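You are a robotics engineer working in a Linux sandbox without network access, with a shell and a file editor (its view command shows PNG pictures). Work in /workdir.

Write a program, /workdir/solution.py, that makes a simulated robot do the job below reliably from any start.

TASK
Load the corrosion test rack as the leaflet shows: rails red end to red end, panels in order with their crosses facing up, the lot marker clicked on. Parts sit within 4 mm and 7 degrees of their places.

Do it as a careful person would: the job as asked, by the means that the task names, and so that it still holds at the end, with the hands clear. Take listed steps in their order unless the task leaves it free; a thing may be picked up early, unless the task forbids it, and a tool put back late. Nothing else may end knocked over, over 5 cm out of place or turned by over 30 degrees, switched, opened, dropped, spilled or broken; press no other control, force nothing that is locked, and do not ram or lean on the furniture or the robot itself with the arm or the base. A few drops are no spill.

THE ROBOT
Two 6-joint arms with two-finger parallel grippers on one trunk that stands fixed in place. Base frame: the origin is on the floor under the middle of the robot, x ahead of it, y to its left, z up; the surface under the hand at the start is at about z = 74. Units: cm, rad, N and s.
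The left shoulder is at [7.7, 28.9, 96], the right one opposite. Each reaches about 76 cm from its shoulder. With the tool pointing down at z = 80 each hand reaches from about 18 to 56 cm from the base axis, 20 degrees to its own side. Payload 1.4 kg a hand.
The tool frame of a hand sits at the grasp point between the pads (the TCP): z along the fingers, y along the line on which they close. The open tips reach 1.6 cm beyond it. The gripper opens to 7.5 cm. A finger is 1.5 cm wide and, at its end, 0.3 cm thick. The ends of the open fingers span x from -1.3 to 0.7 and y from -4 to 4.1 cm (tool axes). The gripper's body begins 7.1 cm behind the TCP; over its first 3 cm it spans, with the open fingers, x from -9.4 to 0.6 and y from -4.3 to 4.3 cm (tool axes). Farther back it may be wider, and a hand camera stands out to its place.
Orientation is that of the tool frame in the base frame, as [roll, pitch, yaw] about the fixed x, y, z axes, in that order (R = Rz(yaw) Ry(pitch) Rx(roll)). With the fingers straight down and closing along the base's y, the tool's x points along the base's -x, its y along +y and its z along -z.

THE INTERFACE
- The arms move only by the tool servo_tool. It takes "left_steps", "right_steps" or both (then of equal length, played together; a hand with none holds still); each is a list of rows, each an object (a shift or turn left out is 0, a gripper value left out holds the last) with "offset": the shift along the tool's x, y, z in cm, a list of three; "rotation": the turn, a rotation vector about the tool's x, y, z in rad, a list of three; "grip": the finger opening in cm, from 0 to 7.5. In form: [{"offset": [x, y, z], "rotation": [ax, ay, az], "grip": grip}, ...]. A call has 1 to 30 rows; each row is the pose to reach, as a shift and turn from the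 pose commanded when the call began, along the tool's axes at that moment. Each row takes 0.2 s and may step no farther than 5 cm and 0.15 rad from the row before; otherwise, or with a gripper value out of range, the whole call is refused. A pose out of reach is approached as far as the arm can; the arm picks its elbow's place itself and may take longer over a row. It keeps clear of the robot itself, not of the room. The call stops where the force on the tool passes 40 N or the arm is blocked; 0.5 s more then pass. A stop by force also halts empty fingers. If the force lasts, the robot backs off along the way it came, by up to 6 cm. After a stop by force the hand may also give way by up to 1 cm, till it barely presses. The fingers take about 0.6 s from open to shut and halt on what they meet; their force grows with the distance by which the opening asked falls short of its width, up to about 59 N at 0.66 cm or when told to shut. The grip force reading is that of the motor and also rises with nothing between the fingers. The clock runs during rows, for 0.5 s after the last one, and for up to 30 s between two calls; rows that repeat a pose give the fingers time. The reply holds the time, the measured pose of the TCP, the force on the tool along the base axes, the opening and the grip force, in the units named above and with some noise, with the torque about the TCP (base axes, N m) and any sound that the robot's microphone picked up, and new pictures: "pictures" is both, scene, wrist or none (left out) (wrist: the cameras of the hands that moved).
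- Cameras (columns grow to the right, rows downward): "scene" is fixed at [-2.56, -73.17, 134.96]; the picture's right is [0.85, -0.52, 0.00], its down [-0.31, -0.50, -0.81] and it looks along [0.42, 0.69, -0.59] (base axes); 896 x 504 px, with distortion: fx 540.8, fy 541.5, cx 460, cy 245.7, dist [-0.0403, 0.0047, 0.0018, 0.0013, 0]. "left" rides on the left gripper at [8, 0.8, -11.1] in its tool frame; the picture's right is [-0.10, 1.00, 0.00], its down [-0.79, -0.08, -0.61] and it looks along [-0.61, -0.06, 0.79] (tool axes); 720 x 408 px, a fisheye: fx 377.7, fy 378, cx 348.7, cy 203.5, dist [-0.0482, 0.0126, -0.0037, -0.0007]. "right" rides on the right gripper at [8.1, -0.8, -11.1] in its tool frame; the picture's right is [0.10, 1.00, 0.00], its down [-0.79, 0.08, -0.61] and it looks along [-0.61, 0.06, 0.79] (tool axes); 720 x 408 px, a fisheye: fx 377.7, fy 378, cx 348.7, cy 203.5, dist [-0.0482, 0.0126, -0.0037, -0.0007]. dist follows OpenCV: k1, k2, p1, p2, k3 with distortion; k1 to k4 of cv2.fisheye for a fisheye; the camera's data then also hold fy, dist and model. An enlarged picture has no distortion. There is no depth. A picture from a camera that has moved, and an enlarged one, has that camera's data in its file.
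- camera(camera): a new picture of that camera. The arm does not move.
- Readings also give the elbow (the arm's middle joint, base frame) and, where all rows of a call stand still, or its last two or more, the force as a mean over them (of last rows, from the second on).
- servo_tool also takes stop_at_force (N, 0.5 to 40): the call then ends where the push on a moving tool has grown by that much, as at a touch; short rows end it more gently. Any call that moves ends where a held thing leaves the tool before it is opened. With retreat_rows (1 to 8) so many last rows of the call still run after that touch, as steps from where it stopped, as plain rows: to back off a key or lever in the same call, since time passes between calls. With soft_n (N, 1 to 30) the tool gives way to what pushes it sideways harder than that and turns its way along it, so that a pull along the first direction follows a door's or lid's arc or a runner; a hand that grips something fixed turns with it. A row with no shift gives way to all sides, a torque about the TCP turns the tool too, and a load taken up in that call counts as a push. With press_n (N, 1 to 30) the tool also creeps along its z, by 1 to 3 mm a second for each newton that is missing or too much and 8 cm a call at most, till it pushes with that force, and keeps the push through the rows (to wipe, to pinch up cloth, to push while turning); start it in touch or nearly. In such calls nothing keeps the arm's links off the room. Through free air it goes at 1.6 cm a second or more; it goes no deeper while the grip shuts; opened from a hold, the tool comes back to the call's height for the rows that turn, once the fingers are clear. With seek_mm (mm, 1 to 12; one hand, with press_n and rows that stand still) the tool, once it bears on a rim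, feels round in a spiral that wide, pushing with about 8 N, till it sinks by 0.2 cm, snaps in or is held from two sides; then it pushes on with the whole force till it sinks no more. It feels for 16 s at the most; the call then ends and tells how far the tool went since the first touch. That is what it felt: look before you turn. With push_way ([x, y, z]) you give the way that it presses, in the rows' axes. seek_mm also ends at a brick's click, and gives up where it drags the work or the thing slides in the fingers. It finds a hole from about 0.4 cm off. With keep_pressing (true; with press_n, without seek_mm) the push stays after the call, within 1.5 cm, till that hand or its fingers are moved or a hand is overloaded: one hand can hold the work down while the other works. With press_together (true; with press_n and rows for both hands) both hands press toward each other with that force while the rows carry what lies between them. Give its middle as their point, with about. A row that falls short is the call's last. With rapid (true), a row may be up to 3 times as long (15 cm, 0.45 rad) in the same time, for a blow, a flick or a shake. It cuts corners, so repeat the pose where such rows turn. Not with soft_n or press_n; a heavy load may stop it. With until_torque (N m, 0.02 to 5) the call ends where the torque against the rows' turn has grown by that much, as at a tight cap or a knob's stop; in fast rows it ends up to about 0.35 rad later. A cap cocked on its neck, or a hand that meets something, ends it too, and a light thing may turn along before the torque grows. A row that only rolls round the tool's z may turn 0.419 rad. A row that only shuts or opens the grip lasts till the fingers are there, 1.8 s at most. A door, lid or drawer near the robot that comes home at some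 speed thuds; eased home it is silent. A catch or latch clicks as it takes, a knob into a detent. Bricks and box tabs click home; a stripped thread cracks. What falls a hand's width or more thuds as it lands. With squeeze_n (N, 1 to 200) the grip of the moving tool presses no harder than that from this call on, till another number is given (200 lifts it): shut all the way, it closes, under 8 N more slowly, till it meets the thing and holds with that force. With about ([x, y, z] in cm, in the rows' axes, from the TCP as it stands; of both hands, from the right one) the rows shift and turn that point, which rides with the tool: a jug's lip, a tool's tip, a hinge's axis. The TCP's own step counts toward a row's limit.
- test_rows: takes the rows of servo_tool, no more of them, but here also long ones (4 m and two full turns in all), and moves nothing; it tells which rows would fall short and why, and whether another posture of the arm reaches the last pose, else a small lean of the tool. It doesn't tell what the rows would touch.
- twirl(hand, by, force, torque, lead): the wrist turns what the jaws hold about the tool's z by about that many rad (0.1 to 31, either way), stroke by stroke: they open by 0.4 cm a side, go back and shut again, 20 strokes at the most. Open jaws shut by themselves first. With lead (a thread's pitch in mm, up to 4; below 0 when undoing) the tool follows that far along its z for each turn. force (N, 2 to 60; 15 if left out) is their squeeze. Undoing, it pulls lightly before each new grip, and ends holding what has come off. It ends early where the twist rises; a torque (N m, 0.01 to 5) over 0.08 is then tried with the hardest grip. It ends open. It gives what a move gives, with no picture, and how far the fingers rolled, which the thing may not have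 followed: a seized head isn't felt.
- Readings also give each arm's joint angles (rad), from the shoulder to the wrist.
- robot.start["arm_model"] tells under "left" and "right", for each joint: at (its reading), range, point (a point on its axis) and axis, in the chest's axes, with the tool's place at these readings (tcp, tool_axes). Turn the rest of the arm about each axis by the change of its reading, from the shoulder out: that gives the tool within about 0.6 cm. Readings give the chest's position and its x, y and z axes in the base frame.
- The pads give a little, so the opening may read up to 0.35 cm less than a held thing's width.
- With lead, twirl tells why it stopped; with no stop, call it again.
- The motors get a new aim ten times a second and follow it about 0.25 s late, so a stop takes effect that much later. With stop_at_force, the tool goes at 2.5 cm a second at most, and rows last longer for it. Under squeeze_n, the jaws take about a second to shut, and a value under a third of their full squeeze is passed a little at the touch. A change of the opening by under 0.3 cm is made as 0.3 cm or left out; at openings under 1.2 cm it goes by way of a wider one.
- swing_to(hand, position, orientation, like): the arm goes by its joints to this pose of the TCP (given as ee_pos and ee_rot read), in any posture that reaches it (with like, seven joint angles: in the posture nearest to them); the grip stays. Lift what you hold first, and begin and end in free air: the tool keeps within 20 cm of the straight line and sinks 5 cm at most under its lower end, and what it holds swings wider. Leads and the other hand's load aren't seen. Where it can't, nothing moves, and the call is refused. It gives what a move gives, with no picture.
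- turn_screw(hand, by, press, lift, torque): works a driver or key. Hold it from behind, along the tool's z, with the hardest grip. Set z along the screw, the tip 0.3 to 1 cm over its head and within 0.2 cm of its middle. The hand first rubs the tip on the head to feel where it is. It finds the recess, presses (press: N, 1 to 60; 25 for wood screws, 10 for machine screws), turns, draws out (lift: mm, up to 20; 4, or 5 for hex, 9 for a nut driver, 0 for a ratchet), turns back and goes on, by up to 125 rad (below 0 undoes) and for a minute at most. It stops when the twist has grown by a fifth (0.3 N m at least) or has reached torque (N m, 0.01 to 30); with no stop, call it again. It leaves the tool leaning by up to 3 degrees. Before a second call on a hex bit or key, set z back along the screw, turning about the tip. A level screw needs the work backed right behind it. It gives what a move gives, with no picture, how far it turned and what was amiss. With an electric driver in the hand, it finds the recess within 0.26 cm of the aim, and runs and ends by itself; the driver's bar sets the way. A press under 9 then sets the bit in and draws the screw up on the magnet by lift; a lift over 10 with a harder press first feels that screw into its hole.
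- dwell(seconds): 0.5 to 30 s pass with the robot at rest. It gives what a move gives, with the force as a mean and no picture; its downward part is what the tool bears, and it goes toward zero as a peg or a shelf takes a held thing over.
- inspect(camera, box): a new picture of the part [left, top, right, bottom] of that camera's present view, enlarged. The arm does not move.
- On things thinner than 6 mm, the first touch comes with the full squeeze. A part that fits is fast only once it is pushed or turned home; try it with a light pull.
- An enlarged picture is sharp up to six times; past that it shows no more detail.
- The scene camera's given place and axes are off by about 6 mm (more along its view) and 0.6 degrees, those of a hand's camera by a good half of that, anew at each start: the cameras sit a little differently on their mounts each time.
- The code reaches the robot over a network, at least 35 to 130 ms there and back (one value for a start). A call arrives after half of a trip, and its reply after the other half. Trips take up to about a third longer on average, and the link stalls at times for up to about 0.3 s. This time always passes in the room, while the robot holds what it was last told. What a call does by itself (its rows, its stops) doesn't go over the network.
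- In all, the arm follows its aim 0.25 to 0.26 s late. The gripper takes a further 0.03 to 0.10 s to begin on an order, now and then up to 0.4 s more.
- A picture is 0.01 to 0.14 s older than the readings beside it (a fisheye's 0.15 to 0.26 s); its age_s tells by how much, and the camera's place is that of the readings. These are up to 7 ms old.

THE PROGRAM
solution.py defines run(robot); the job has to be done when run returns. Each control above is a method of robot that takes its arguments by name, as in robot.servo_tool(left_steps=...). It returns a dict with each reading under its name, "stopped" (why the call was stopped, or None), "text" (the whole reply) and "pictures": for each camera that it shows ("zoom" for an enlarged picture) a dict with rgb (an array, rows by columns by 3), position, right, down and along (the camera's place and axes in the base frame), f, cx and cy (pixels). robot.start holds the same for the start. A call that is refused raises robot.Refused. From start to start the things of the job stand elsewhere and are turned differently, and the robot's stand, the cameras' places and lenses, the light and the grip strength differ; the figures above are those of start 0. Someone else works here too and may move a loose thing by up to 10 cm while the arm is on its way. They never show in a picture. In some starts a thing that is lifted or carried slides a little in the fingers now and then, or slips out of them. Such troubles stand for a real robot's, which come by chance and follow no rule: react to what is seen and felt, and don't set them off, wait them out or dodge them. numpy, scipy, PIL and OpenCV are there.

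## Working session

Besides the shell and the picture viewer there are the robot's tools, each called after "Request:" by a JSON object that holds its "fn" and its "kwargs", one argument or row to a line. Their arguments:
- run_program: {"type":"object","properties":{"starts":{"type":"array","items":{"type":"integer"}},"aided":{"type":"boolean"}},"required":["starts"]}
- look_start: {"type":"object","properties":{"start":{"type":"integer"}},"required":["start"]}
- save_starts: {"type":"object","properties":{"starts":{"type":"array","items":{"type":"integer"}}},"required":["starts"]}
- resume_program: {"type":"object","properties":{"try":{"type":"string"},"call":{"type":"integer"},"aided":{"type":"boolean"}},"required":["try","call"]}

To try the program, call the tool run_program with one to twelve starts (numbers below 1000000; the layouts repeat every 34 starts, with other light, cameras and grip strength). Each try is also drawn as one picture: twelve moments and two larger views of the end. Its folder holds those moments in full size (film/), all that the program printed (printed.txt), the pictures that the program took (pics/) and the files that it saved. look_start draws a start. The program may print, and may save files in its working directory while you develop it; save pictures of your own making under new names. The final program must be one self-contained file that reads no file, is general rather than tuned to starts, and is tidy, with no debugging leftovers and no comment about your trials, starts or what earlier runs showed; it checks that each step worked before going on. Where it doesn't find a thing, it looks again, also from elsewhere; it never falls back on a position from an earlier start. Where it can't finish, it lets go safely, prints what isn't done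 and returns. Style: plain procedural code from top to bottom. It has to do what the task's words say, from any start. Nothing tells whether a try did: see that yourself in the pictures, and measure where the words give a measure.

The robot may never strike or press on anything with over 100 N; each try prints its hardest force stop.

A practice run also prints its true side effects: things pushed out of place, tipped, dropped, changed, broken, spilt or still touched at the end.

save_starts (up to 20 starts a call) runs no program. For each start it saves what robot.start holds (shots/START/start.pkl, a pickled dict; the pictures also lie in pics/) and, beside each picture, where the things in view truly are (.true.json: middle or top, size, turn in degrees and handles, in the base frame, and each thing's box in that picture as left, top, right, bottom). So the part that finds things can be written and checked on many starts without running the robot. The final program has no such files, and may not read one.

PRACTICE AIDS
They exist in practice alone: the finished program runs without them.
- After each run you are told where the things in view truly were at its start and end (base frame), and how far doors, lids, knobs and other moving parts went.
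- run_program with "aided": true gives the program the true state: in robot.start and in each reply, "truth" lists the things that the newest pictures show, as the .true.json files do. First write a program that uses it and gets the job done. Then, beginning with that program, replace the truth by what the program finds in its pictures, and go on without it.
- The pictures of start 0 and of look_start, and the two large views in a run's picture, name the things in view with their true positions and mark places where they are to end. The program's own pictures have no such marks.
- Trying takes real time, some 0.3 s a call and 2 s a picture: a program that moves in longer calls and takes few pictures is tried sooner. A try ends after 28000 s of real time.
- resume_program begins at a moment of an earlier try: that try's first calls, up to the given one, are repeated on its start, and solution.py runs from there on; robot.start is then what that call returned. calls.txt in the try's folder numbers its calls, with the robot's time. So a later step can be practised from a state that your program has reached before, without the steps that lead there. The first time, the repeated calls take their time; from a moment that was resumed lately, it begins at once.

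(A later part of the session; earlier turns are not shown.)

```bash
cd /workdir; ls; wc -l src/*.py; cat src/10_head.py src/30_arm.py src/40_motion.py
```

```text
build.py
crop
dev
ev
lay.py
layouts.txt
lg
my
pics
runs
shots
sm
sn
solution.py
src
start0
    88 src/10_head.py
   119 src/20_shapes.py
   156 src/30_arm.py
   231 src/40_motion.py
   227 src/50_vision.py
   320 src/60_find.py
   290 src/70_plan.py
   251 src/75_look.py
   334 src/80_job.py
  2016 total
"""Loads the corrosion test rack: two rails, six panels and the lot marker.

The program keeps a 3-D model of the kit and fits its edges to the pictures. That tells where
the things lie, where a hand truly is and how a part sits in the fingers. Grasps and paths are
chosen against the same model. Lengths are in cm; a pose is a 4 x 4 matrix.
"""
import cv2
import numpy as np
from numpy.linalg import inv, norm
from scipy.optimize import linear_sum_assignment
from scipy.spatial import ConvexHull
from scipy.spatial.transform import Rotation

HANDS = ('left', 'right')
OTHER = {'left': 'right', 'right': 'left'}
PANELS = ('zinc', 'copper', 'black', 'blue', 'yellow', 'green')  # from the red end, as in the leaflet
RAILS = ('first rail', 'second rail')
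ORDER = RAILS + PANELS + ('marker',)
TABLE_Z, BOARD_Z = 74.0, 75.2
X, Y, Z = np.eye(3)

STATE = {}   # the robot, the scene camera and other things that are learned as the job goes on
ARMS = {}    # for each hand: its readings, what it holds and how far the readings are off
THINGS = {}  # for each thing that has been found: its kind, its pose and the hand that holds it
CACHE = {}
RANDOM = np.random.default_rng(0)


# ---------------------------------------------------------------- poses

def frame(shift=(0, 0, 0), turn=(0, 0, 0)):
    """A pose from a shift and a rotation vector; either may be a stack."""
    shift, turn = np.broadcast_arrays(np.asarray(shift, float), np.asarray(turn, float))
    pose = np.zeros(shift.shape[:-1] + (4, 4))
    pose[..., :3, :3] = Rotation.from_rotvec(turn.reshape(-1, 3).copy()).as_matrix().reshape(shift.shape + (3,))
    pose[..., :3, 3] = shift
    pose[..., 3, 3] = 1
    return pose


def from_axes(y, z, origin):
    pose = np.eye(4)
    pose[:3] = np.column_stack([np.cross(y, z), y, z, origin])
    return pose


def turn_of(pose):
    return Rotation.from_matrix(pose[..., :3, :3].reshape(-1, 3, 3)).as_rotvec().reshape(pose.shape[:-2] + (3,))


def apply(pose, points):
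    return np.asarray(points, float) @ np.swapaxes(pose[..., :3, :3], -1, -2) + pose[..., None, :3, 3]


def shifted(pose, shift):
    return frame(shift) @ pose


def moved(pose, change):
    """The pose after a shift and a turn about its own origin, both in base axes."""
    new = frame(turn=change[..., 3:]) @ pose
    new[..., :3, 3] = pose[..., :3, 3] + change[..., :3]
    return new


def change_of(old, new):
    return np.concatenate([new[..., :3, 3] - old[..., :3, 3], turn_of(new @ inv(old))], -1)


def apart(one, other):
    """The distance and the angle between two poses."""
    change = change_of(one, other)
    return norm(change[..., :3], axis=-1), norm(change[..., 3:], axis=-1)


def unit(vectors):
    return vectors / np.maximum(norm(vectors, axis=-1, keepdims=True), 1e-9)


def in_parts(work, stack, size=400):
    """Works through a long stack part by part, which takes little memory."""
    return np.concatenate([work(stack[first:first + size]) for first in range(0, len(stack), size)])


def cached(key, make):
    if key not in CACHE:
        CACHE[key] = make()
    return CACHE[key]


# ---------------------------------------------------------------- arm geometry and clearance

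SIDE = {'left': 1.0, 'right': -1.0}
LOWEST = np.array([-2.583, -1.535, 0.035, -1.535, 0.035, -2.059])
HIGHEST = np.array([3.019, 2.059, 3.054, 1.535, 3.106, 2.059])
SHOULDER_OUT, UPPER_ARM, FOREARM, ELBOW_BEND, WRIST, TOOL_LENGTH, TOOL_OFFSET = 2.0, 26.4, 25.22, 0.2404, 7.39, 16.65, 4.4


def arm_axis(hand):
    return np.array([6.0, 30.0 * SIDE[hand], 96.0])


def in_plane(azimuth, angle):
    """The direction at an angle from upright, in the plane of an arm."""
    return np.stack([np.sin(angle) * np.cos(azimuth), np.sin(angle) * np.sin(azimuth), np.cos(angle)], -1)


def forward(hand, joints):
    """The tool's pose, the places of shoulder, elbow, wrist and hub, and the axis of the hub."""
    q, side = np.moveaxis(np.asarray(joints, float), -1, 0), SIDE[hand]
    azimuth, pitch = -side * q[0], q[1] + q[2] + q[3]
    shoulder = arm_axis(hand) + SHOULDER_OUT * in_plane(azimuth, 0 * pitch + np.pi / 2)
    elbow = shoulder + UPPER_ARM * in_plane(azimuth, q[1])
    wrist = elbow + FOREARM * in_plane(azimuth, q[1] + q[2] - ELBOW_BEND)
    along, inward = in_plane(azimuth, pitch), in_plane(azimuth, pitch + np.pi / 2)
    across, hub = np.cross(along, inward), wrist + WRIST * along
    swing, roll = (side * (q[4] - np.pi / 2))[..., None], (-side * q[5])[..., None]
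    z = np.cos(swing) * along + np.sin(swing) * across
    x = np.cos(roll) * inward + np.sin(roll) * np.cross(z, inward)
    pose = np.zeros(pitch.shape + (4, 4))
    pose[..., :3, :] = np.stack([x, np.cross(z, x), z, hub + TOOL_LENGTH * z + TOOL_OFFSET * x], -1)
    pose[..., 3, 3] = 1
    return pose, (shoulder, elbow, wrist, hub, inward)


def solve(hand, pose):
    """The joint angles for a tool pose, and the room left to the nearest limit (below 0: out of reach)."""
    side, x, z = SIDE[hand], pose[..., :3, 0], pose[..., :3, 2]
    hub = pose[..., :3, 3] - TOOL_LENGTH * z - TOOL_OFFSET * x - arm_axis(hand)
    azimuth = np.arctan2(hub[..., 1], hub[..., 0])
    outward = in_plane(azimuth, 0 * azimuth + np.pi / 2)
    swing = np.arcsin(np.clip((z * np.cross(Z, outward)).sum(-1), -1, 1))
    pitch = np.arctan2((z * outward).sum(-1), z[..., 2]) % (2 * np.pi)
    out = np.hypot(hub[..., 0], hub[..., 1]) - SHOULDER_OUT - WRIST * np.sin(pitch)
    up = hub[..., 2] - WRIST * np.cos(pitch)
    span = np.hypot(out, up)
    bend = np.arccos(np.clip((span ** 2 - UPPER_ARM ** 2 - FOREARM ** 2) / (2 * UPPER_ARM * FOREARM), -1, 1))
    lift = np.arctan2(out, up) - np.arctan2(FOREARM * np.sin(bend), UPPER_ARM + FOREARM * np.cos(bend))
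    inward = in_plane(azimuth, pitch + np.pi / 2)
    roll = np.arctan2((x * np.cross(z, inward)).sum(-1), (x * inward).sum(-1))
    elbow = bend + ELBOW_BEND
    joints = np.stack([-side * azimuth, lift, elbow, pitch - lift - elbow, np.pi / 2 + side * swing, -side * roll], -1)
    return joints, np.minimum(np.minimum(joints - LOWEST, HIGHEST - joints).min(-1), 0.1 * (UPPER_ARM + FOREARM - span))


def hand_balls(opening):
    """Balls (x, y, z, radius) that cover a hand, with more margin the farther they are from the tips."""
    def make():
        balls, z, cuts = [], FINGER[0][0] - 0.17, np.array(FINGER[::-1]).T
        while z > -7:
            x0, x1, y0, y1 = (np.interp(z, cuts[0], row) for row in cuts[1:])
            r = (y1 - y0) / 2
            for x in np.linspace(x0 + r, x1 - r, min(4, int((x1 - x0) / (2 * r)) + 1)):
                balls += [(x, s * (opening / 2 + y0 + r), z, 1.1 * r + 0.02) for s in (-1, 1)]
            z -= max(2.2 * r, 0.5)
        balls += [(x, y, -8.4, 2.1) for x in np.linspace(-8, -0.8, 4) for y in np.linspace(-3.6, 3.6, 4)]
        balls += [(-8.6, y, -7, 1.6) for y in np.linspace(-3.6, 3.6, 6)]
        balls += [(-TOOL_OFFSET, 0, z, 3.7) for z in (-12, -15, -18)]
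        return np.array(balls + [(8.8, 0, -12.1, 2.8), (5, 0, -12.8, 1.8), (1.5, 0, -13, 2)])
    return cached(('hand', round(opening, 1)), make)


def part_balls(kind, hold):
    """Balls that cover a part, in the frame that holds it."""
    if kind == 'rail':
        balls = [(x, 0, z, 0.45) for x in np.linspace(-9.6, 9.6, 13) for z in (0.4, 2.6)]
    elif kind == 'panel':
        balls = [(0, y, z, 0.25) for y in np.linspace(-2.35, 2.35, 4) for z in np.linspace(0.15, 7.35, 6)]
    elif kind == 'base':
        balls = [(x, y, z, 0.8) for x in np.linspace(-11.7, 11.7, 13) for y in (-2.5, 2.5) for z in (0.8, 2.6)]
    else:
        balls = [(0, 0, z, 1.0) for z in (-0.5, 0.5)]
    balls = np.array(balls)
    return np.column_stack([apply(hold, balls[:, :3]), balls[:, 3]])


def arm_balls(hand, joints, balls):
    """The given balls of a hand and those of its arm, in the base frame."""
    tool, (shoulder, elbow, wrist, hub, inward) = forward(hand, joints)
    links = [(shoulder + (elbow - shoulder) * t, 6) for t in (0.5, 0.75, 1)]
    links += [(elbow + (wrist - elbow) * t, 5) for t in (0.25, 0.5, 0.75, 1)]
    links += [(hub - 5 * inward, 4.2), ((hub + wrist) / 2 - 4 * inward, 4.2)]
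    centres = np.concatenate([apply(tool, balls[:, :3]), np.stack([centre for centre, _ in links], -2)], -2)
    return centres.astype(np.float32), np.concatenate([balls[:, 3], [r for _, r in links]]).astype(np.float32)


BOXES = {
    'board': [(-16, 16, -35, 35, -2, 0)] + [(x - 0.7, x + 0.7, y - 3.1, y + 3.1, 0, 1.42) for x, y in PANEL_HOLDERS]
    + [(x - 0.88, x + 0.88, -10.5, 10.5, 0, 0.72) for x in RAIL_HOLDERS],
    'base': [(-12.5, 12.5, -3.3, 3.3, 0, RACK_FLOOR), (11, 11.8, -0.4, 0.4, 0, 4.4),
             (-12.5, -9.2, -3.3, 3.3, 0, RACK_TOP), (9.2, 12.5, -3.3, 3.3, 0, RACK_TOP),
             (-12.5, 12.5, -3.3, -2.78, 0, RACK_TOP), (-12.5, 12.5, 2.78, 3.3, 0, RACK_TOP)],
    'rail': [(-10, 10, -0.4, 0.4, 0, 3)],
    'panel': [(-0.15, 0.15, -2.5, 2.5, 0, 7.5)],
    'marker': [(-0.9, 0.9, -0.9, 0.9, -1.3, 1.3)],
}


def boxes_of(kind, pose):
    """Boxes that cover a thing, each as a pose and half sizes."""
    if kind == 'leaflet':
        return [(pose @ frame(turn=0.504 * Y) @ frame((5, 0, 15)), np.array([5.2, 21.5, 15.8]))]
    spans = np.array(BOXES[kind], float).reshape(-1, 3, 2)
    return [(pose @ frame(span.mean(1)), np.ptp(span, axis=1) / 2) for span in spans]


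def obstacles(skip=()):
    boxes = [(frame((0, 0, TABLE_Z - 50)), np.array([200, 200, 50])),
             (frame((4.6, 0, 83)), np.array([12.8, 44, 3.6])), (frame((-5, 0, 130)), np.array([4, 4, 45]))]
    for name, thing in THINGS.items():
        if name not in skip and not thing['hand']:
            boxes += boxes_of(thing['kind'], thing['pose'])
    return boxes + STATE.get('last seen', [])


def box_gaps(centres, radii, boxes, far=4.0):
    """For each set of balls, the gap to the nearest box, up to a limit."""
    gaps = np.full(centres.shape[:-2], far)
    low, high = centres.reshape(-1, 3).min(0) - far - radii.max(), centres.reshape(-1, 3).max(0) + far + radii.max()
    for pose, half in boxes:
        reach = np.abs(pose[:3, :3]) @ half
        if (pose[:3, 3] + reach > low).all() and (pose[:3, 3] - reach < high).all():
            pose = pose.astype(np.float32)
            out = np.abs((centres - pose[:3, 3]) @ pose[:3, :3]) - half.astype(np.float32)
            inside = np.minimum(np.maximum(np.maximum(out[..., 0], out[..., 1]), out[..., 2]), 0)
            np.maximum(out, 0, out=out)
            gaps = np.minimum(gaps, (np.sqrt(np.einsum('...i,...i', out, out)) + inside - radii).min(-1))
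    return gaps


def arm_gaps(hand, joints, balls, boxes):
    """The gap between an arm and the boxes, or between its hand and its own shoulder if that is less."""
    centres, radii = arm_balls(hand, joints, balls)
    gaps = box_gaps(centres, radii, boxes)
    for own in (arm_axis(hand) - 5 * Z, arm_axis(hand) + Z, (centres[..., -9:-8, :] + arm_axis(hand)) / 2, centres[..., -9:-8, :]):
        gaps = np.minimum(gaps, (norm(centres[..., :-9, :] - np.float32(own), axis=-1) - radii[:-9]).min(-1) - 6)
    return gaps


def ball_gaps(one, other):
    """The gap between two sets of balls, each given as centres and radii; the first may be a stack."""
    a, b = one[0] - other[0][0], other[0] - other[0][0]
    squares = (a * a).sum(-1)[..., None] + (b * b).sum(-1) - 2 * a @ b.T
    return ((np.sqrt(np.maximum(squares, 0)) - other[1]).min(-1) - one[1]).min(-1)


# ---------------------------------------------------------------- moving the arms
# The readings are some millimetres and degrees off the true pose. Every picture from a hand tells
# that error at one pose, and a linear model (joint offsets, sag, a skewed tool) carries it to others.

FIX_WEIGHTS = np.array([10, 10, 10, 250, 250, 250])


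class Stuck(Exception):
    """A step that cannot be done as planned."""


def note(reply):
    for hand, arm in ARMS.items():
        if hand + '_ee_pos' in reply:
            arm['read'] = frame(reply[hand + '_ee_pos'], Rotation.from_euler('xyz', reply[hand + '_ee_rot']).as_rotvec())
            arm['opening'], arm['force'] = reply[hand + '_opening'], np.array(reply[hand + '_wrist_force'])
    'seek' in reply.get('text', '') and log('  seek', reply=reply)  #DBG
    STATE['clicked'] = STATE.get('clicked') or any(word in str(reply.get('heard')) for word in ('snap', 'click'))
    carry_along()
    return reply


def error_terms(hand, read):
    _, (shoulder, elbow, wrist, hub, inward) = forward(hand, solve(hand, read)[0])
    across, z = unit(np.cross(Z, shoulder - arm_axis(hand))), read[..., :3, 2]
    axes = np.stack([0 * z + Z, across, across, across, inward, z], -2)
    points = np.stack([0 * z + arm_axis(hand), shoulder, elbow, wrist, hub, hub], -2)
    by_joint = np.swapaxes(np.concatenate([np.cross(axes, read[..., None, :3, 3] - points), axes], -1), -1, -2)
    torque = sum(np.cross(axes, place[..., None, :] - points)[..., 2] * mass * (np.arange(6) < last)
                 for place, mass, last in ((elbow, 0.5, 2), (wrist, 1.0, 3), (hub + 8 * z, 0.7, 5)))
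    in_tool, in_room = np.zeros_like(by_joint), 0 * by_joint + np.diag([0.7, 0.7, 0.3, 0.004, 0.004, 0.01])
    in_tool[..., :3, :3], in_tool[..., 3:, 3:] = 0.1 * read[..., :3, :3], 0.03 * read[..., :3, :3]
    return np.concatenate([0.03 * by_joint, (by_joint * torque[..., None, :])[..., 1:5] / [3000, 2000, 400, 300], in_tool, in_room], -1)


def reading_error(hand, read):
    arm = ARMS[hand]
    distance, angle = apart(arm['fix'], read)
    return error_terms(hand, read) @ arm['model'] + arm['rest'] * np.exp(-(distance / 15) ** 2 - (angle / 0.6) ** 2)[..., None]


def reading_doubt(hand):
    """The covariance of the error that is still left in the hand's pose."""
    terms = error_terms(hand, ARMS[hand]['read'])
    return terms @ inv(ARMS[hand]['normal']) @ terms.T + np.diag(1.5 / FIX_WEIGHTS) ** 2


def learn_error(hand, true, weight=1.0):
    arm = ARMS[hand]
    terms, error = error_terms(hand, arm['read']), change_of(arm['read'], true)
    distance, angle = apart(arm['fix'], arm['read'])
    weights = (FIX_WEIGHTS * weight * (0.3 if distance < 3 and angle < 0.1 else 1.0)) ** 2
    arm['normal'] += terms.T * weights @ terms
    arm['sum'] += terms.T * weights @ error
    arm['model'] = np.linalg.solve(arm['normal'], arm['sum'])
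    arm['fix'], arm['rest'] = arm['read'], error - terms @ arm['model']
    carry_along()


def tool_pose(hand):
    return moved(ARMS[hand]['read'], reading_error(hand, ARMS[hand]['read']))


def reading_for(hand, true):
    read = true
    for _ in range(3 if true.ndim == 2 else 1):
        read = moved(true, -reading_error(hand, read))
    return read


def carry_along():
    for thing in THINGS.values():
        if thing['hand']:
            thing['pose'] = tool_pose(thing['hand']) @ thing['hold']
        elif thing['seated']:
            thing['pose'] = THINGS['base']['pose'] @ thing['seat'] if 'base' in THINGS else np.eye(4)


def load_of(hand):
    return next((name for name, thing in THINGS.items() if thing['hand'] == hand), None)


def middle_of(thing):
    return apply(thing['pose'], [thing['shape']['points'].mean(0)])[0]


def lose(name, complaint='the %s is not where it was'):
    """Forgets a thing that is not where it should be; the search for it begins there."""
    lost = STATE['lost'] = THINGS.pop(name)
    group = [lost] + [thing for thing in THINGS.values() if thing['seated'] and name == 'base']
    STATE['last seen'] = [box for thing in group if not thing['hand'] for box in boxes_of(thing['kind'], thing['pose'])]
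    carry_along()
    raise Stuck(complaint % name)


def is_empty(hand, width):
    return ARMS[hand]['opening'] < max(width - 0.45, 0.1)


def follow(hand, path, share=0.1, **options):
    """Plays a list of poses, given as readings, and keeps track of the pose that is commanded.

    The given share of the arm's lag at the end is made up for in the moves that follow."""
    arm, load = ARMS[hand], load_of(hand)
    for first in range(0, len(path), 28):
        part = np.array(path[first:first + 28])
        rows = [dict(offset=step[:3, 3].tolist(), rotation=turn_of(step).tolist()) for step in inv(arm['order']) @ part]
        reply = note(STATE['robot'].servo_tool(**{hand + '_steps': rows + rows[-1:]}, **options))
        log('  servo', hand, len(rows), 'F', arm['force'], 'op', arm['opening'], 'lag', change_of(part[-1], arm['read']) * [1, 1, 1, 57, 57, 57], reply=reply)  #DBG
        if reply['stopped']:
            passed = np.array([pose for a, b in zip([arm['order'], *part], part) for pose in line(a, b, 0.05)])
            distances, angles = apart(passed, arm['read'])
            nearest = (distances + 10 * angles).argmin()
            arm['order'] = passed[nearest] if distances[nearest] < 0.6 and angles[nearest] < 0.03 else arm['read']
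        else:
            arm['order'] = moved(part[-1], share * (first + 28 >= len(path)) * change_of(part[-1], arm['read']))
        if load and is_empty(hand, THINGS[load]['width']):
            lose(load)
        if reply['stopped']:
            break
    return reply


def line(start, goal, step=1.5):
    change = change_of(start, goal)
    count = int(max(1, np.ceil(norm(change[:3]) / step), np.ceil(norm(change[3:]) / min(0.08, step / 10))))
    return [moved(start, change * (k + 1) / count) for k in range(count)]


def move_line(hand, goal, step=1.5, **options):
    return follow(hand, line(ARMS[hand]['order'], reading_for(hand, goal), step), **options)


def feel_along(hand, goals, slack=0.45):
    """Goes through poses in short steps; gives up, and says so, where something holds the tool back."""
    for start, goal in zip([tool_pose(hand), *goals], goals):
        for pose in line(start, goal, 0.6):
            stopped = move_line(hand, pose, 0.25, share=0, stop_at_force=35)['stopped']
            if stopped or apart(tool_pose(hand), pose)[0] > slack:
                return False
    return True


def feel_round(hand, way):
    """Presses a held part on a rim and lets it feel its way in."""
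    push = (way @ tool_pose(hand)[:3, :3]).tolist()
    note(STATE['robot'].servo_tool(**{hand + '_steps': [{}] * 5}, press_n=12, seek_mm=4, push_way=push))
    ARMS[hand]['order'] = ARMS[hand]['read']


def set_grip(hand, opening, rows=2, **options):
    steps = [dict(grip=float(np.clip(opening, 0, 7.5)))] * rows
    reply = note(STATE['robot'].servo_tool(**{hand + '_steps': steps}, **options))
    log('grip', hand, opening, reply['stopped'], 'op', ARMS[hand]['opening'], 'F', ARMS[hand]['force'], reply[hand + '_gripper_force'], reply=reply)  #DBG
    return reply


def carried_balls(hand):
    name, balls = load_of(hand), hand_balls(ARMS[hand]['opening'])
    return np.vstack([balls, part_balls(THINGS[name]['kind'], THINGS[name]['hold'])]) if name else balls


def free_space(hand, joints):
    """The gap between an arm, with its load, and all else, for a stack of joint angles."""
    other = OTHER[hand]
    own = arm_balls(hand, joints, carried_balls(hand))
    others = arm_balls(other, solve(other, tool_pose(other))[0], carried_balls(other))
    gaps = arm_gaps(hand, joints, carried_balls(hand), obstacles())
    near = (norm(own[0] - others[0][0], axis=-1).min(-1) < 30) | (ball_gaps(own, (others[0][-9:], others[1][-9:])) < 5)
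    if near.any():
        gaps[near] = np.minimum(gaps[near], ball_gaps((own[0][near], own[1]), others))
    hub = forward(hand, joints)[1][3] - arm_axis(hand)
    return np.minimum(gaps, (hub * in_plane(-SIDE[hand] * joints[..., 0], 0 * joints[..., 0] + np.pi / 2)).sum(-1) - 10)


def between(hand, here, there, spacing):
    """Joint angles on the line from here to there, so close that no part of the hand moves farther than the spacing."""
    poses = forward(hand, np.linspace(here, there, 9))[0]
    distances, angles = apart(poses[:-1], poses[1:])
    return np.linspace(here, there, 2 + int(8.4 * np.maximum(distances, 27 * angles).max() / spacing))[1:]


def route(hand, start, goal):
    """Joint angles to pass through on a clear way from start to goal, or None. Where need be it rises at both ends."""
    ends = np.array([start, goal])
    end_gaps, end_poses = free_space(hand, ends), forward(hand, ends)[0]

    def clear(joints, margin):
        distances = norm(forward(hand, joints)[0][..., None, :3, 3] - end_poses[:, :3, 3], axis=-1)
        return (free_space(hand, joints) >= np.minimum((end_gaps - 0.25 + 0.1 * distances).min(-1), margin)).all(-1)

    if clear(between(hand, start, goal, 1.2), 3.5):
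        return ends
    for noise, margin in ((0.03, 3.5), (0.15, 3.5), (0.3, 3.5), (0.15, 2), (0.3, 2), (0.5, 2), (0.5, 2), (0.7, 2)):
        lifts = RANDOM.uniform(0, 10, (40, 2, 1)) * (Z + RANDOM.normal(size=(40, 2, 3)) * noise)
        lifted, room = solve(hand, shifted(end_poses, lifts))
        lifted = np.where(room[..., None] > 0.03, lifted, ends)
        vias = lifted[:, :1] + np.diff(lifted, axis=1) * np.sort(RANDOM.uniform(0, 1, (40, 2, 1)), 1)
        vias += noise * ((RANDOM.normal(size=(40, 1, 6)) + 0.4 * RANDOM.normal(size=(40, 2, 6))) * [0.5, 1, 1, 1, 0.7, 0.7] - [0, 0.7, 0, 0, 0, 0])
        vias = np.clip(vias, LOWEST + [0.1, 0.1, 0.4, 0.1, 0.3, 0.1], HIGHEST - 0.1)
        ways = np.concatenate([np.tile(start, (40, 1, 1)), lifted[:, :1], vias, lifted[:, 1:], np.tile(goal, (40, 1, 1))], 1)
        ways = ways[clear(np.linspace(ways[:, :-1], ways[:, 1:], 5, False, axis=2).reshape(40, -1, 6), margin)]
        for way in ways[np.argsort(norm(np.diff(ways, axis=1), axis=-1).sum(1))][:8]:
            if clear(np.vstack([between(hand, here, there, 1.2) for here, there in zip(way, way[1:])]), margin):
                return way
    return None


def try_travel(hand, goal):
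    """Takes the tool to a pose through free air, and tells whether there was a way."""
    start, end = solve(hand, np.array([tool_pose(hand), goal]))[0]
    ends, room = solve(hand, np.array([ARMS[hand]['order'], reading_for(hand, goal)]))
    corners = route(hand, start, end) if room[1] > -0.02 else None
    if corners is None:
        return False
    corners = corners + np.linspace(ends[0] - start, ends[1] - end, len(corners))
    corners[1:] = np.clip(corners[1:], LOWEST + [0.02, 0.02, 0.3, 0.02, 0.02, 0.02], HIGHEST - 0.02)
    path = []
    for here, there in zip(corners, corners[1:]):
        path += list(forward(hand, np.vstack([between(hand, here, there, 3.5), there]))[0])
    reply = follow(hand, path)
    if apart(ARMS[hand]['read'], path[-1])[0] > 2.5:
        raise Stuck('the %s hand stopped on its way: %s' % (hand, reply['stopped']))
    return True


def travel(hand, goal):
    if not try_travel(hand, goal):
        raise Stuck('no clear way for the %s hand' % hand)
```

```bash
cd /workdir; cat src/80_job.py
```

```text
# ---------------------------------------------------------------- handling the parts

ENTRY = {'rail': RACK_TOP - RACK_FLOOR, 'panel': 1.72, 'marker': 1.0}  # how deep a part goes in
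MAX_SETBACKS = 7  # for each part


def raised(pose, height):
    return shifted(pose, height * way_out(pose))


def carry_to(name, pose, step=1.5, **options):
    return move_line(THINGS[name]['hand'], pose @ inv(THINGS[name]['hold']), step, **options)


def close_on(hand, name, grasp, width):
    """Shuts the fingers on a thing, which lines up with their pads."""
    thing = THINGS[name]
    hold = between_pads(inv(tool_pose(hand)) @ thing['pose'], grasp)
    log('closing', name, change_of(np.eye(4), inv(tool_pose(hand)) @ thing['pose'] @ grasp) * [1, 1, 1, 57, 57, 57])  #DBG
    set_grip(hand, 0, 6)
    if is_empty(hand, width) or ARMS[hand]['opening'] > width + 0.25:
        set_grip(hand, wide_opening(width), 4)
        if thing['hand']:
            raise Stuck('the fingers missed the ' + name)
        lose(name, 'the fingers missed the %s')
    thing.update(hand=hand, width=width, seated=False, grasp=grasp, hold=hold)
    carry_along()


def let_go(hand, way):
    name = load_of(hand)
    set_grip(hand, release_opening(THINGS[name]['width']), 4)
    THINGS[name]['hand'] = None
    for height in (2.5, HOVER - 2.5):
        move_line(hand, shifted(tool_pose(hand), height * way), 0.8)


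def pick(name, hand, grasp, lean, width):
    thing = THINGS[name]
    planned = thing['pose']
    lowest = -0.12 if thing['kind'] == 'panel' and abs(planned[2, 0]) > 0.9 else 0

    def tool_at(height):
        return shifted(thing['pose'] @ lean @ grasp, height * way_out(planned))

    set_grip(hand, wide_opening(width))
    travel(hand, tool_at(HOVER))
    for stage in range(3):
        view = look(hand)
        there = examine(name, [view])
        if stage < 2 and there is False:
            lose(name)
        if stage == 0:
            notice_changes(view)
            read_marks([view], thing)
        distance, angle = apart(planned, thing['pose'])
        if distance > 1 or angle > 0.25:
            raise Stuck('the %s lies otherwise than thought' % name)
        if stage == 0:
            move_line(hand, tool_at(2.5), 0.7, share=0.4)
        elif stage == 1 and not feel_along(hand, [tool_at(0)]):
            raise Stuck('the hand met something above the ' + name)
    if apart(tool_pose(hand), tool_at(lowest))[0] > 0.11:
        move_line(hand, tool_at(lowest))
    close_on(hand, name, lean @ grasp if np.allclose(lean[2, 2], 1) else grasp, width)
    move_line(hand, shifted(tool_pose(hand), (2 if name == 'base' else HOVER) * way_out(planned)), 0.6)
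    check_hold(name, [look(hand)])


def rail_way(seat, hold, hand):
    """A rail has little play along its length: one end goes in first and slides up to the wall, then the other follows."""
    ways = []
    for end in (1, -1):
        corner = frame((10 * end, 0, 0.6))
        tilted = [frame((x * end, 0, z)) @ corner @ frame(turn=tilt * end * Y) @ inv(corner) for x, z, tilt in
                  ((-0.3, 2.25, 0.06), (-0.3, 1.25, 0.06), (0.27, 1.25, 0.06), (0.25, 1.25, 0), (0.2, 1.0, 0), (0.03, 0.7, 0), (0, -0.05, 0))]
        ways.append(np.array(tilted))
    return max(ways, key=lambda way: solve(hand, seat @ way @ inv(hold))[1].min())


def insert(name, hand, goal, final):
    """Lines a held part up over a place on the base, by eye, and lowers it in by feel."""
    thing = THINGS[name]
    kind, seat, planned = thing['kind'], inv(THINGS['base']['pose']) @ goal, goal @ inv(thing['hold'])
    way = rail_way(goal, thing['hold'], hand) if kind == 'rail' else frame(np.outer([ENTRY[kind] + 0.4, -0.05], Z))
    edge = thing['shape']['points'][thing['shape']['points'][:, 2] < thing['shape']['points'][:, 2].min() + 0.01]

    def target(offset=np.eye(4)):
        return THINGS['base']['pose'] @ seat @ offset

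    travel(hand, raised(goal, HOVER) @ inv(thing['hold']))
    for stage in range(6):
        views = [look(hand)] + (close_up(STATE['scene'], middle_of(thing) - 2 * Z, 11) if stage == 1 else [])
        plain = check_hold(name, views)
        if stage == 1 and (STATE['setbacks'] or not plain):
            views += side_views(thing)
            check_hold(name, views)
            park(OTHER[hand])
        if examine('base', views) is False:
            lose('base')
        if stage == 0:
            notice_changes(views[0])
        distance, angle = apart(planned, target() @ inv(thing['hold']))
        if distance > 0.8 or angle > 0.1:
            raise Stuck('the %s or the base has shifted' % name)
        miss = inv(target(way[0])) @ thing['pose']
        error = norm((apply(miss, edge) - edge)[:, :2], axis=1).max()
        log('stage', stage, miss[:3, 3], turn_of(miss) * 57, 'error', error)  #DBG
        if stage >= 2 and error < 0.07 + 0.02 * (stage - 2):
            break
        for height in (1.2,) if stage == 0 else (0.7, 0.35, 0):
            carry_to(name, raised(target(way[0]), height), 0.7, share=0.4)
    STATE['clicked'] = STATE['clicked'] and name != 'marker'
    feel_along(hand, [target(offset) @ inv(thing['hold']) for offset in way[1:]])
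    if name == 'marker' and (inv(target()) @ thing['pose'])[2, 3] > 0.35:
        feel_round(hand, -way_out(goal))
    views = [look(hand)]
    check_hold(name, views)
    examine('base', views)
    miss = inv(target()) @ thing['pose']
    log('inserted', miss[:3, 3], turn_of(miss) * 57)  #DBG
    if miss[2, 3] > 0.35:
        carry_to(name, raised(thing['pose'], 3), 0.5)
        raise Stuck('the %s did not go in' % name)
    sag = frame(turn=-SAG * Y * (kind == 'panel') * np.sign(seat[0, 0]))
    thing.update(seated=final, seat=seat @ sag, pose=target(sag))
    let_go(hand, way_out(goal))
    if final and not check_seat(name, [look(hand)] + close_up(STATE['scene'], middle_of(thing), 11)):
        check_seat(name, side_views(thing))


def check_seat(name, views):
    """Checks that a part sits in its place; if not, it counts as loose again. Tells whether the views showed it well."""
    thing, fits = THINGS[name], []
    if not views:
        return False
    examine('base', views)
    for shift, turn in ((0.12, 0.01 if name in RAILS else 0.03), (0.5, 0.04 if name in RAILS else 0.12)):
        motion, found, counts, left = fit(views, [thing], middle_of(thing), doubt_of(shift, turn))
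        fits.append((found[0] * min(1, counts[0] / 15), counts[0], motion @ thing['pose']))
    seen = dict(thing)
    there = believe(views, seen, *fits)
    lean = norm(np.cross(seen['pose'][:3, 2], thing['pose'][:3, 2]))
    log('seat check', name, there, middle_of(seen) - middle_of(thing), lean * 57, 'spread', spread_of(thing, left), len(views))  #DBG
    if there is False:
        lose(name)
    if norm(middle_of(seen) - middle_of(thing)) > 0.38 or lean > 0.08:
        thing.update(seated=False, pose=seen['pose'])
        raise Stuck('the %s does not sit right' % name)
    return bool(there) and spread_of(thing, left) < 0.15


def click_marker():
    """Pushes the marker home with shut fingertips, a little harder each time, until it is heard to click."""
    marker = THINGS['marker']
    pushes = np.array([from_axes(Y, np.sin(t) * X - np.cos(t) * Z, (1.3 + 0.3 * np.abs(np.sin(t))) * Z) @ frame(-TIP * Z)
                       for t in np.radians(np.arange(-45, 46, 15))])
    poses = THINGS['base']['pose'] @ seats_of('marker')
    costs = np.array([reach_costs(hand, 'marker', poses, pushes, np.zeros(len(pushes)), float) for hand in HANDS])
    costs += 4 * pushes[:, 0, 2] ** 2 + RANDOM.uniform(0, 0.02 + 0.2 * STATE['setbacks'], costs.shape)
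    if not np.isfinite(costs.min()):
        raise Stuck('no hand can press on the marker')
    side, turn, tilt = np.unravel_index(costs.argmin(), costs.shape)
    hand, push = HANDS[side], inv(marker['pose']) @ poses[turn] @ pushes[tilt]
    log('STEP press', hand, tilt, costs.min())  #DBG
    park(OTHER[hand])
    set_grip(hand, 0, 4)
    travel(hand, shifted(marker['pose'] @ push, 4 * Z))
    for height in (1.0, 0.3):
        check_seat('marker', [look(hand)])
        move_line(hand, shifted(marker['pose'] @ push, height * Z), 0.5, share=0.4)
    resting = ARMS[hand]['force'][2]
    for step in [0.6] + [0.3] * 15:
        drift = (tool_pose(hand) - marker['pose'] @ push)[:3, 3] * (1, 1, 0)
        stopped = follow(hand, line(ARMS[hand]['order'], shifted(ARMS[hand]['order'], -0.5 * drift - step * Z), 0.15), 0)['stopped']
        if STATE['clicked'] or stopped or ARMS[hand]['force'][2] - resting > 35:
            break
    move_line(hand, shifted(marker['pose'] @ push, 0.5 * Z), 0.3, share=0)
    move_line(hand, shifted(marker['pose'] @ push, HOVER * Z), 0.8)
    check_seat('marker', [look(hand)])
    if not STATE['clicked']:
        raise Stuck('the marker did not click')


def set_down(name, hand, goal):
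    thing = THINGS[name]
    travel(hand, raised(goal, HOVER if name != 'base' else 2) @ inv(thing['hold']))
    for height in (1.0, -0.05):
        view = look(hand)
        check_hold(name, [view])
        notice_changes(view)
        carry_to(name, raised(goal, height), 0.4, share=0.3 * (height > 0))
    let_go(hand, Z)
    thing['pose'] = goal
    if examine(name, [look(hand)]) is False:
        lose(name)


def put_down(hand):
    """Lowers a part, as it is held, on to a free spot of the board and lets it go."""
    name = load_of(hand)
    thing, spots = THINGS[name], apply(THINGS['board']['pose'], RANDOM.uniform((-13, -32, 0), (13, 32, 0), (600, 3)))
    poses = frame(turn=RANDOM.uniform(-np.pi, np.pi, (600, 1)) * Z) @ thing['pose']
    corners = apply(poses, thing['shape']['points'])
    poses = shifted(poses, spots + (0.1 - corners[..., 2].min(1, keepdims=True)) * Z - corners.mean(1) * (1, 1, 0))
    poses = poses[clear_on_board(name, poses, 1.5)]
    if len(poses):
        costs = reach_costs(hand, name, poses, inv(thing['hold'])[None], np.array([thing['width']]), release_opening)[:, 0]
        if np.isfinite(costs.min()):
            goal = poses[(costs + 0.02 * apart(poses, thing['pose'])[0]).argmin()]
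            travel(hand, raised(goal, HOVER) @ inv(thing['hold']))
            look(hand)
    feel_along(hand, [shifted(tool_pose(hand), (BOARD_Z - apply(thing['pose'], thing['shape']['points'])[:, 2].min()) * Z)])
    let_go(hand, Z)


def hand_over(name, giver, meeting, grasp, width):
    thing, taker = THINGS[name], OTHER[giver]
    travel(giver, meeting @ inv(thing['hold']))
    check_hold(name, [look(giver)])
    set_grip(taker, wide_opening(width))
    travel(taker, thing['pose'] @ grasp @ frame(-HOVER * Z))
    for back in (2.5, 0, 0):
        view = new_view(taker)
        held = [thing] + [body for body in view['robot'] if body['name'] == giver + ' fingers']
        match = align_camera(view, 2 * reading_doubt(taker), tool_pose(taker)[:3, 3], held)
        log(' meet', match, change_of(tool_pose(taker), view['pose'] @ inv(ARMS[taker]['mount'])) * [1, 1, 1, 57, 57, 57])  #DBG
        snap('meet', view)  #DBG
        if match > 0.3:
            learn_error(taker, view['pose'] @ inv(ARMS[taker]['mount']), 0)
        if not feel_along(taker, [thing['pose'] @ grasp @ frame(-back * Z)]):
            raise Stuck('the hands met too early')
    old_width = thing['width']
    close_on(taker, name, grasp, width)
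    set_grip(giver, wide_opening(old_width), 4)
    move_line(giver, tool_pose(giver) @ frame(-HOVER * Z), 0.8)
    park(giver)
    check_hold(name, [look(taker)])


# ---------------------------------------------------------------- the job

def is_done(name):
    return is_seated(name) and (name != 'marker' or STATE['clicked'])


def take_step(name):
    """Does the next step towards having a part in its seat, or the base steady."""
    if missing():
        search()
    if THINGS[name]['seated']:
        return click_marker()
    unsteady = not base_is_steady() and not is_seated(RAILS[0]) and len(steady_poses()) > 0 and STATE['setbacks'] < 3
    name = load_of('left') or load_of('right') or ('base' if unsteady else name)
    make_sure_of(name, 3)
    step = plan(name, steady_poses() if name == 'base' else THINGS['base']['pose'] @ seats_of(name))
    if step is None:
        if THINGS[name]['hand']:
            put_down(THINGS[name]['hand'])
        lose(name, 'there is no way to bring the %s to its place')
    log('STEP', name, step['do'], step['hand'], step['cost'], step.get('width'), step['grasp'][:3, 2:].T.ravel() if 'grasp' in step else '')  #DBG
    park(OTHER[step['hand']])
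    if step['do'] == 'pick':
        pick(name, step['hand'], step['grasp'], step['lean'], step['width'])
    elif step['do'] == 'hand over':
        hand_over(name, step['hand'], step['goal'], step['grasp'], step['width'])
    elif name == 'base' or (step['do'] == 'rest' and name not in PANELS):
        set_down(name, step['hand'], step['goal'])
    else:
        insert(name, step['hand'], step['goal'], step['do'] == 'place')


def back_off():
    """After a setback: hands that are close to something rise clear."""
    for hand in HANDS:
        if free_space(hand, solve(hand, tool_pose(hand))[0][None])[0] < 1.5:
            move_line(hand, shifted(tool_pose(hand), 4 * Z), 0.7, stop_at_force=25)


def check_rack():
    """With the hands clear, looks whether every part is still in its place."""
    for hand in HANDS:
        park(hand)
    views = close_up(look('scene'), middle_of(THINGS['base']) + 3 * Z, 15)
    for name in ORDER:
        check_seat(name, views)


def load_rack():
    """Works through the parts in their order; after a setback it backs off, looks and plans anew."""
    setbacks, setback = dict.fromkeys(ORDER + (None,), 0), None
    while True:
        name = next((name for name in ORDER if not is_done(name)), None)
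        STATE['setbacks'] = setbacks[name]
        try:
            if setback:
                back_off()
            setback = None
            if name is None:
                return check_rack()
            take_step(name)
        except Stuck as reason:
            log('SETBACK', reason)  #DBG
            print('setback', name, reason)  #DBG
            setback = reason
            setbacks[name] += 1
            if setbacks[name] > MAX_SETBACKS:
                raise


def withdraw():
    """Puts down what is held and takes the hands clear."""
    for hand in HANDS:
        try:
            if load_of(hand):
                put_down(hand)
            back_off()
            park(hand)
        except Stuck as reason:
            print('The %s hand is not back at its side: %s.' % (hand, reason))


def run(robot):
    try:
        survey(robot)
        report()  #DBG
        load_rack()
    except Stuck as reason:
        print('Stopped: %s. Not done: %s.' % (reason, ', '.join(name for name in ORDER if not is_done(name)) or 'the last check'))
        if 'scene' in STATE:
            withdraw()
    report()  #DBG
```

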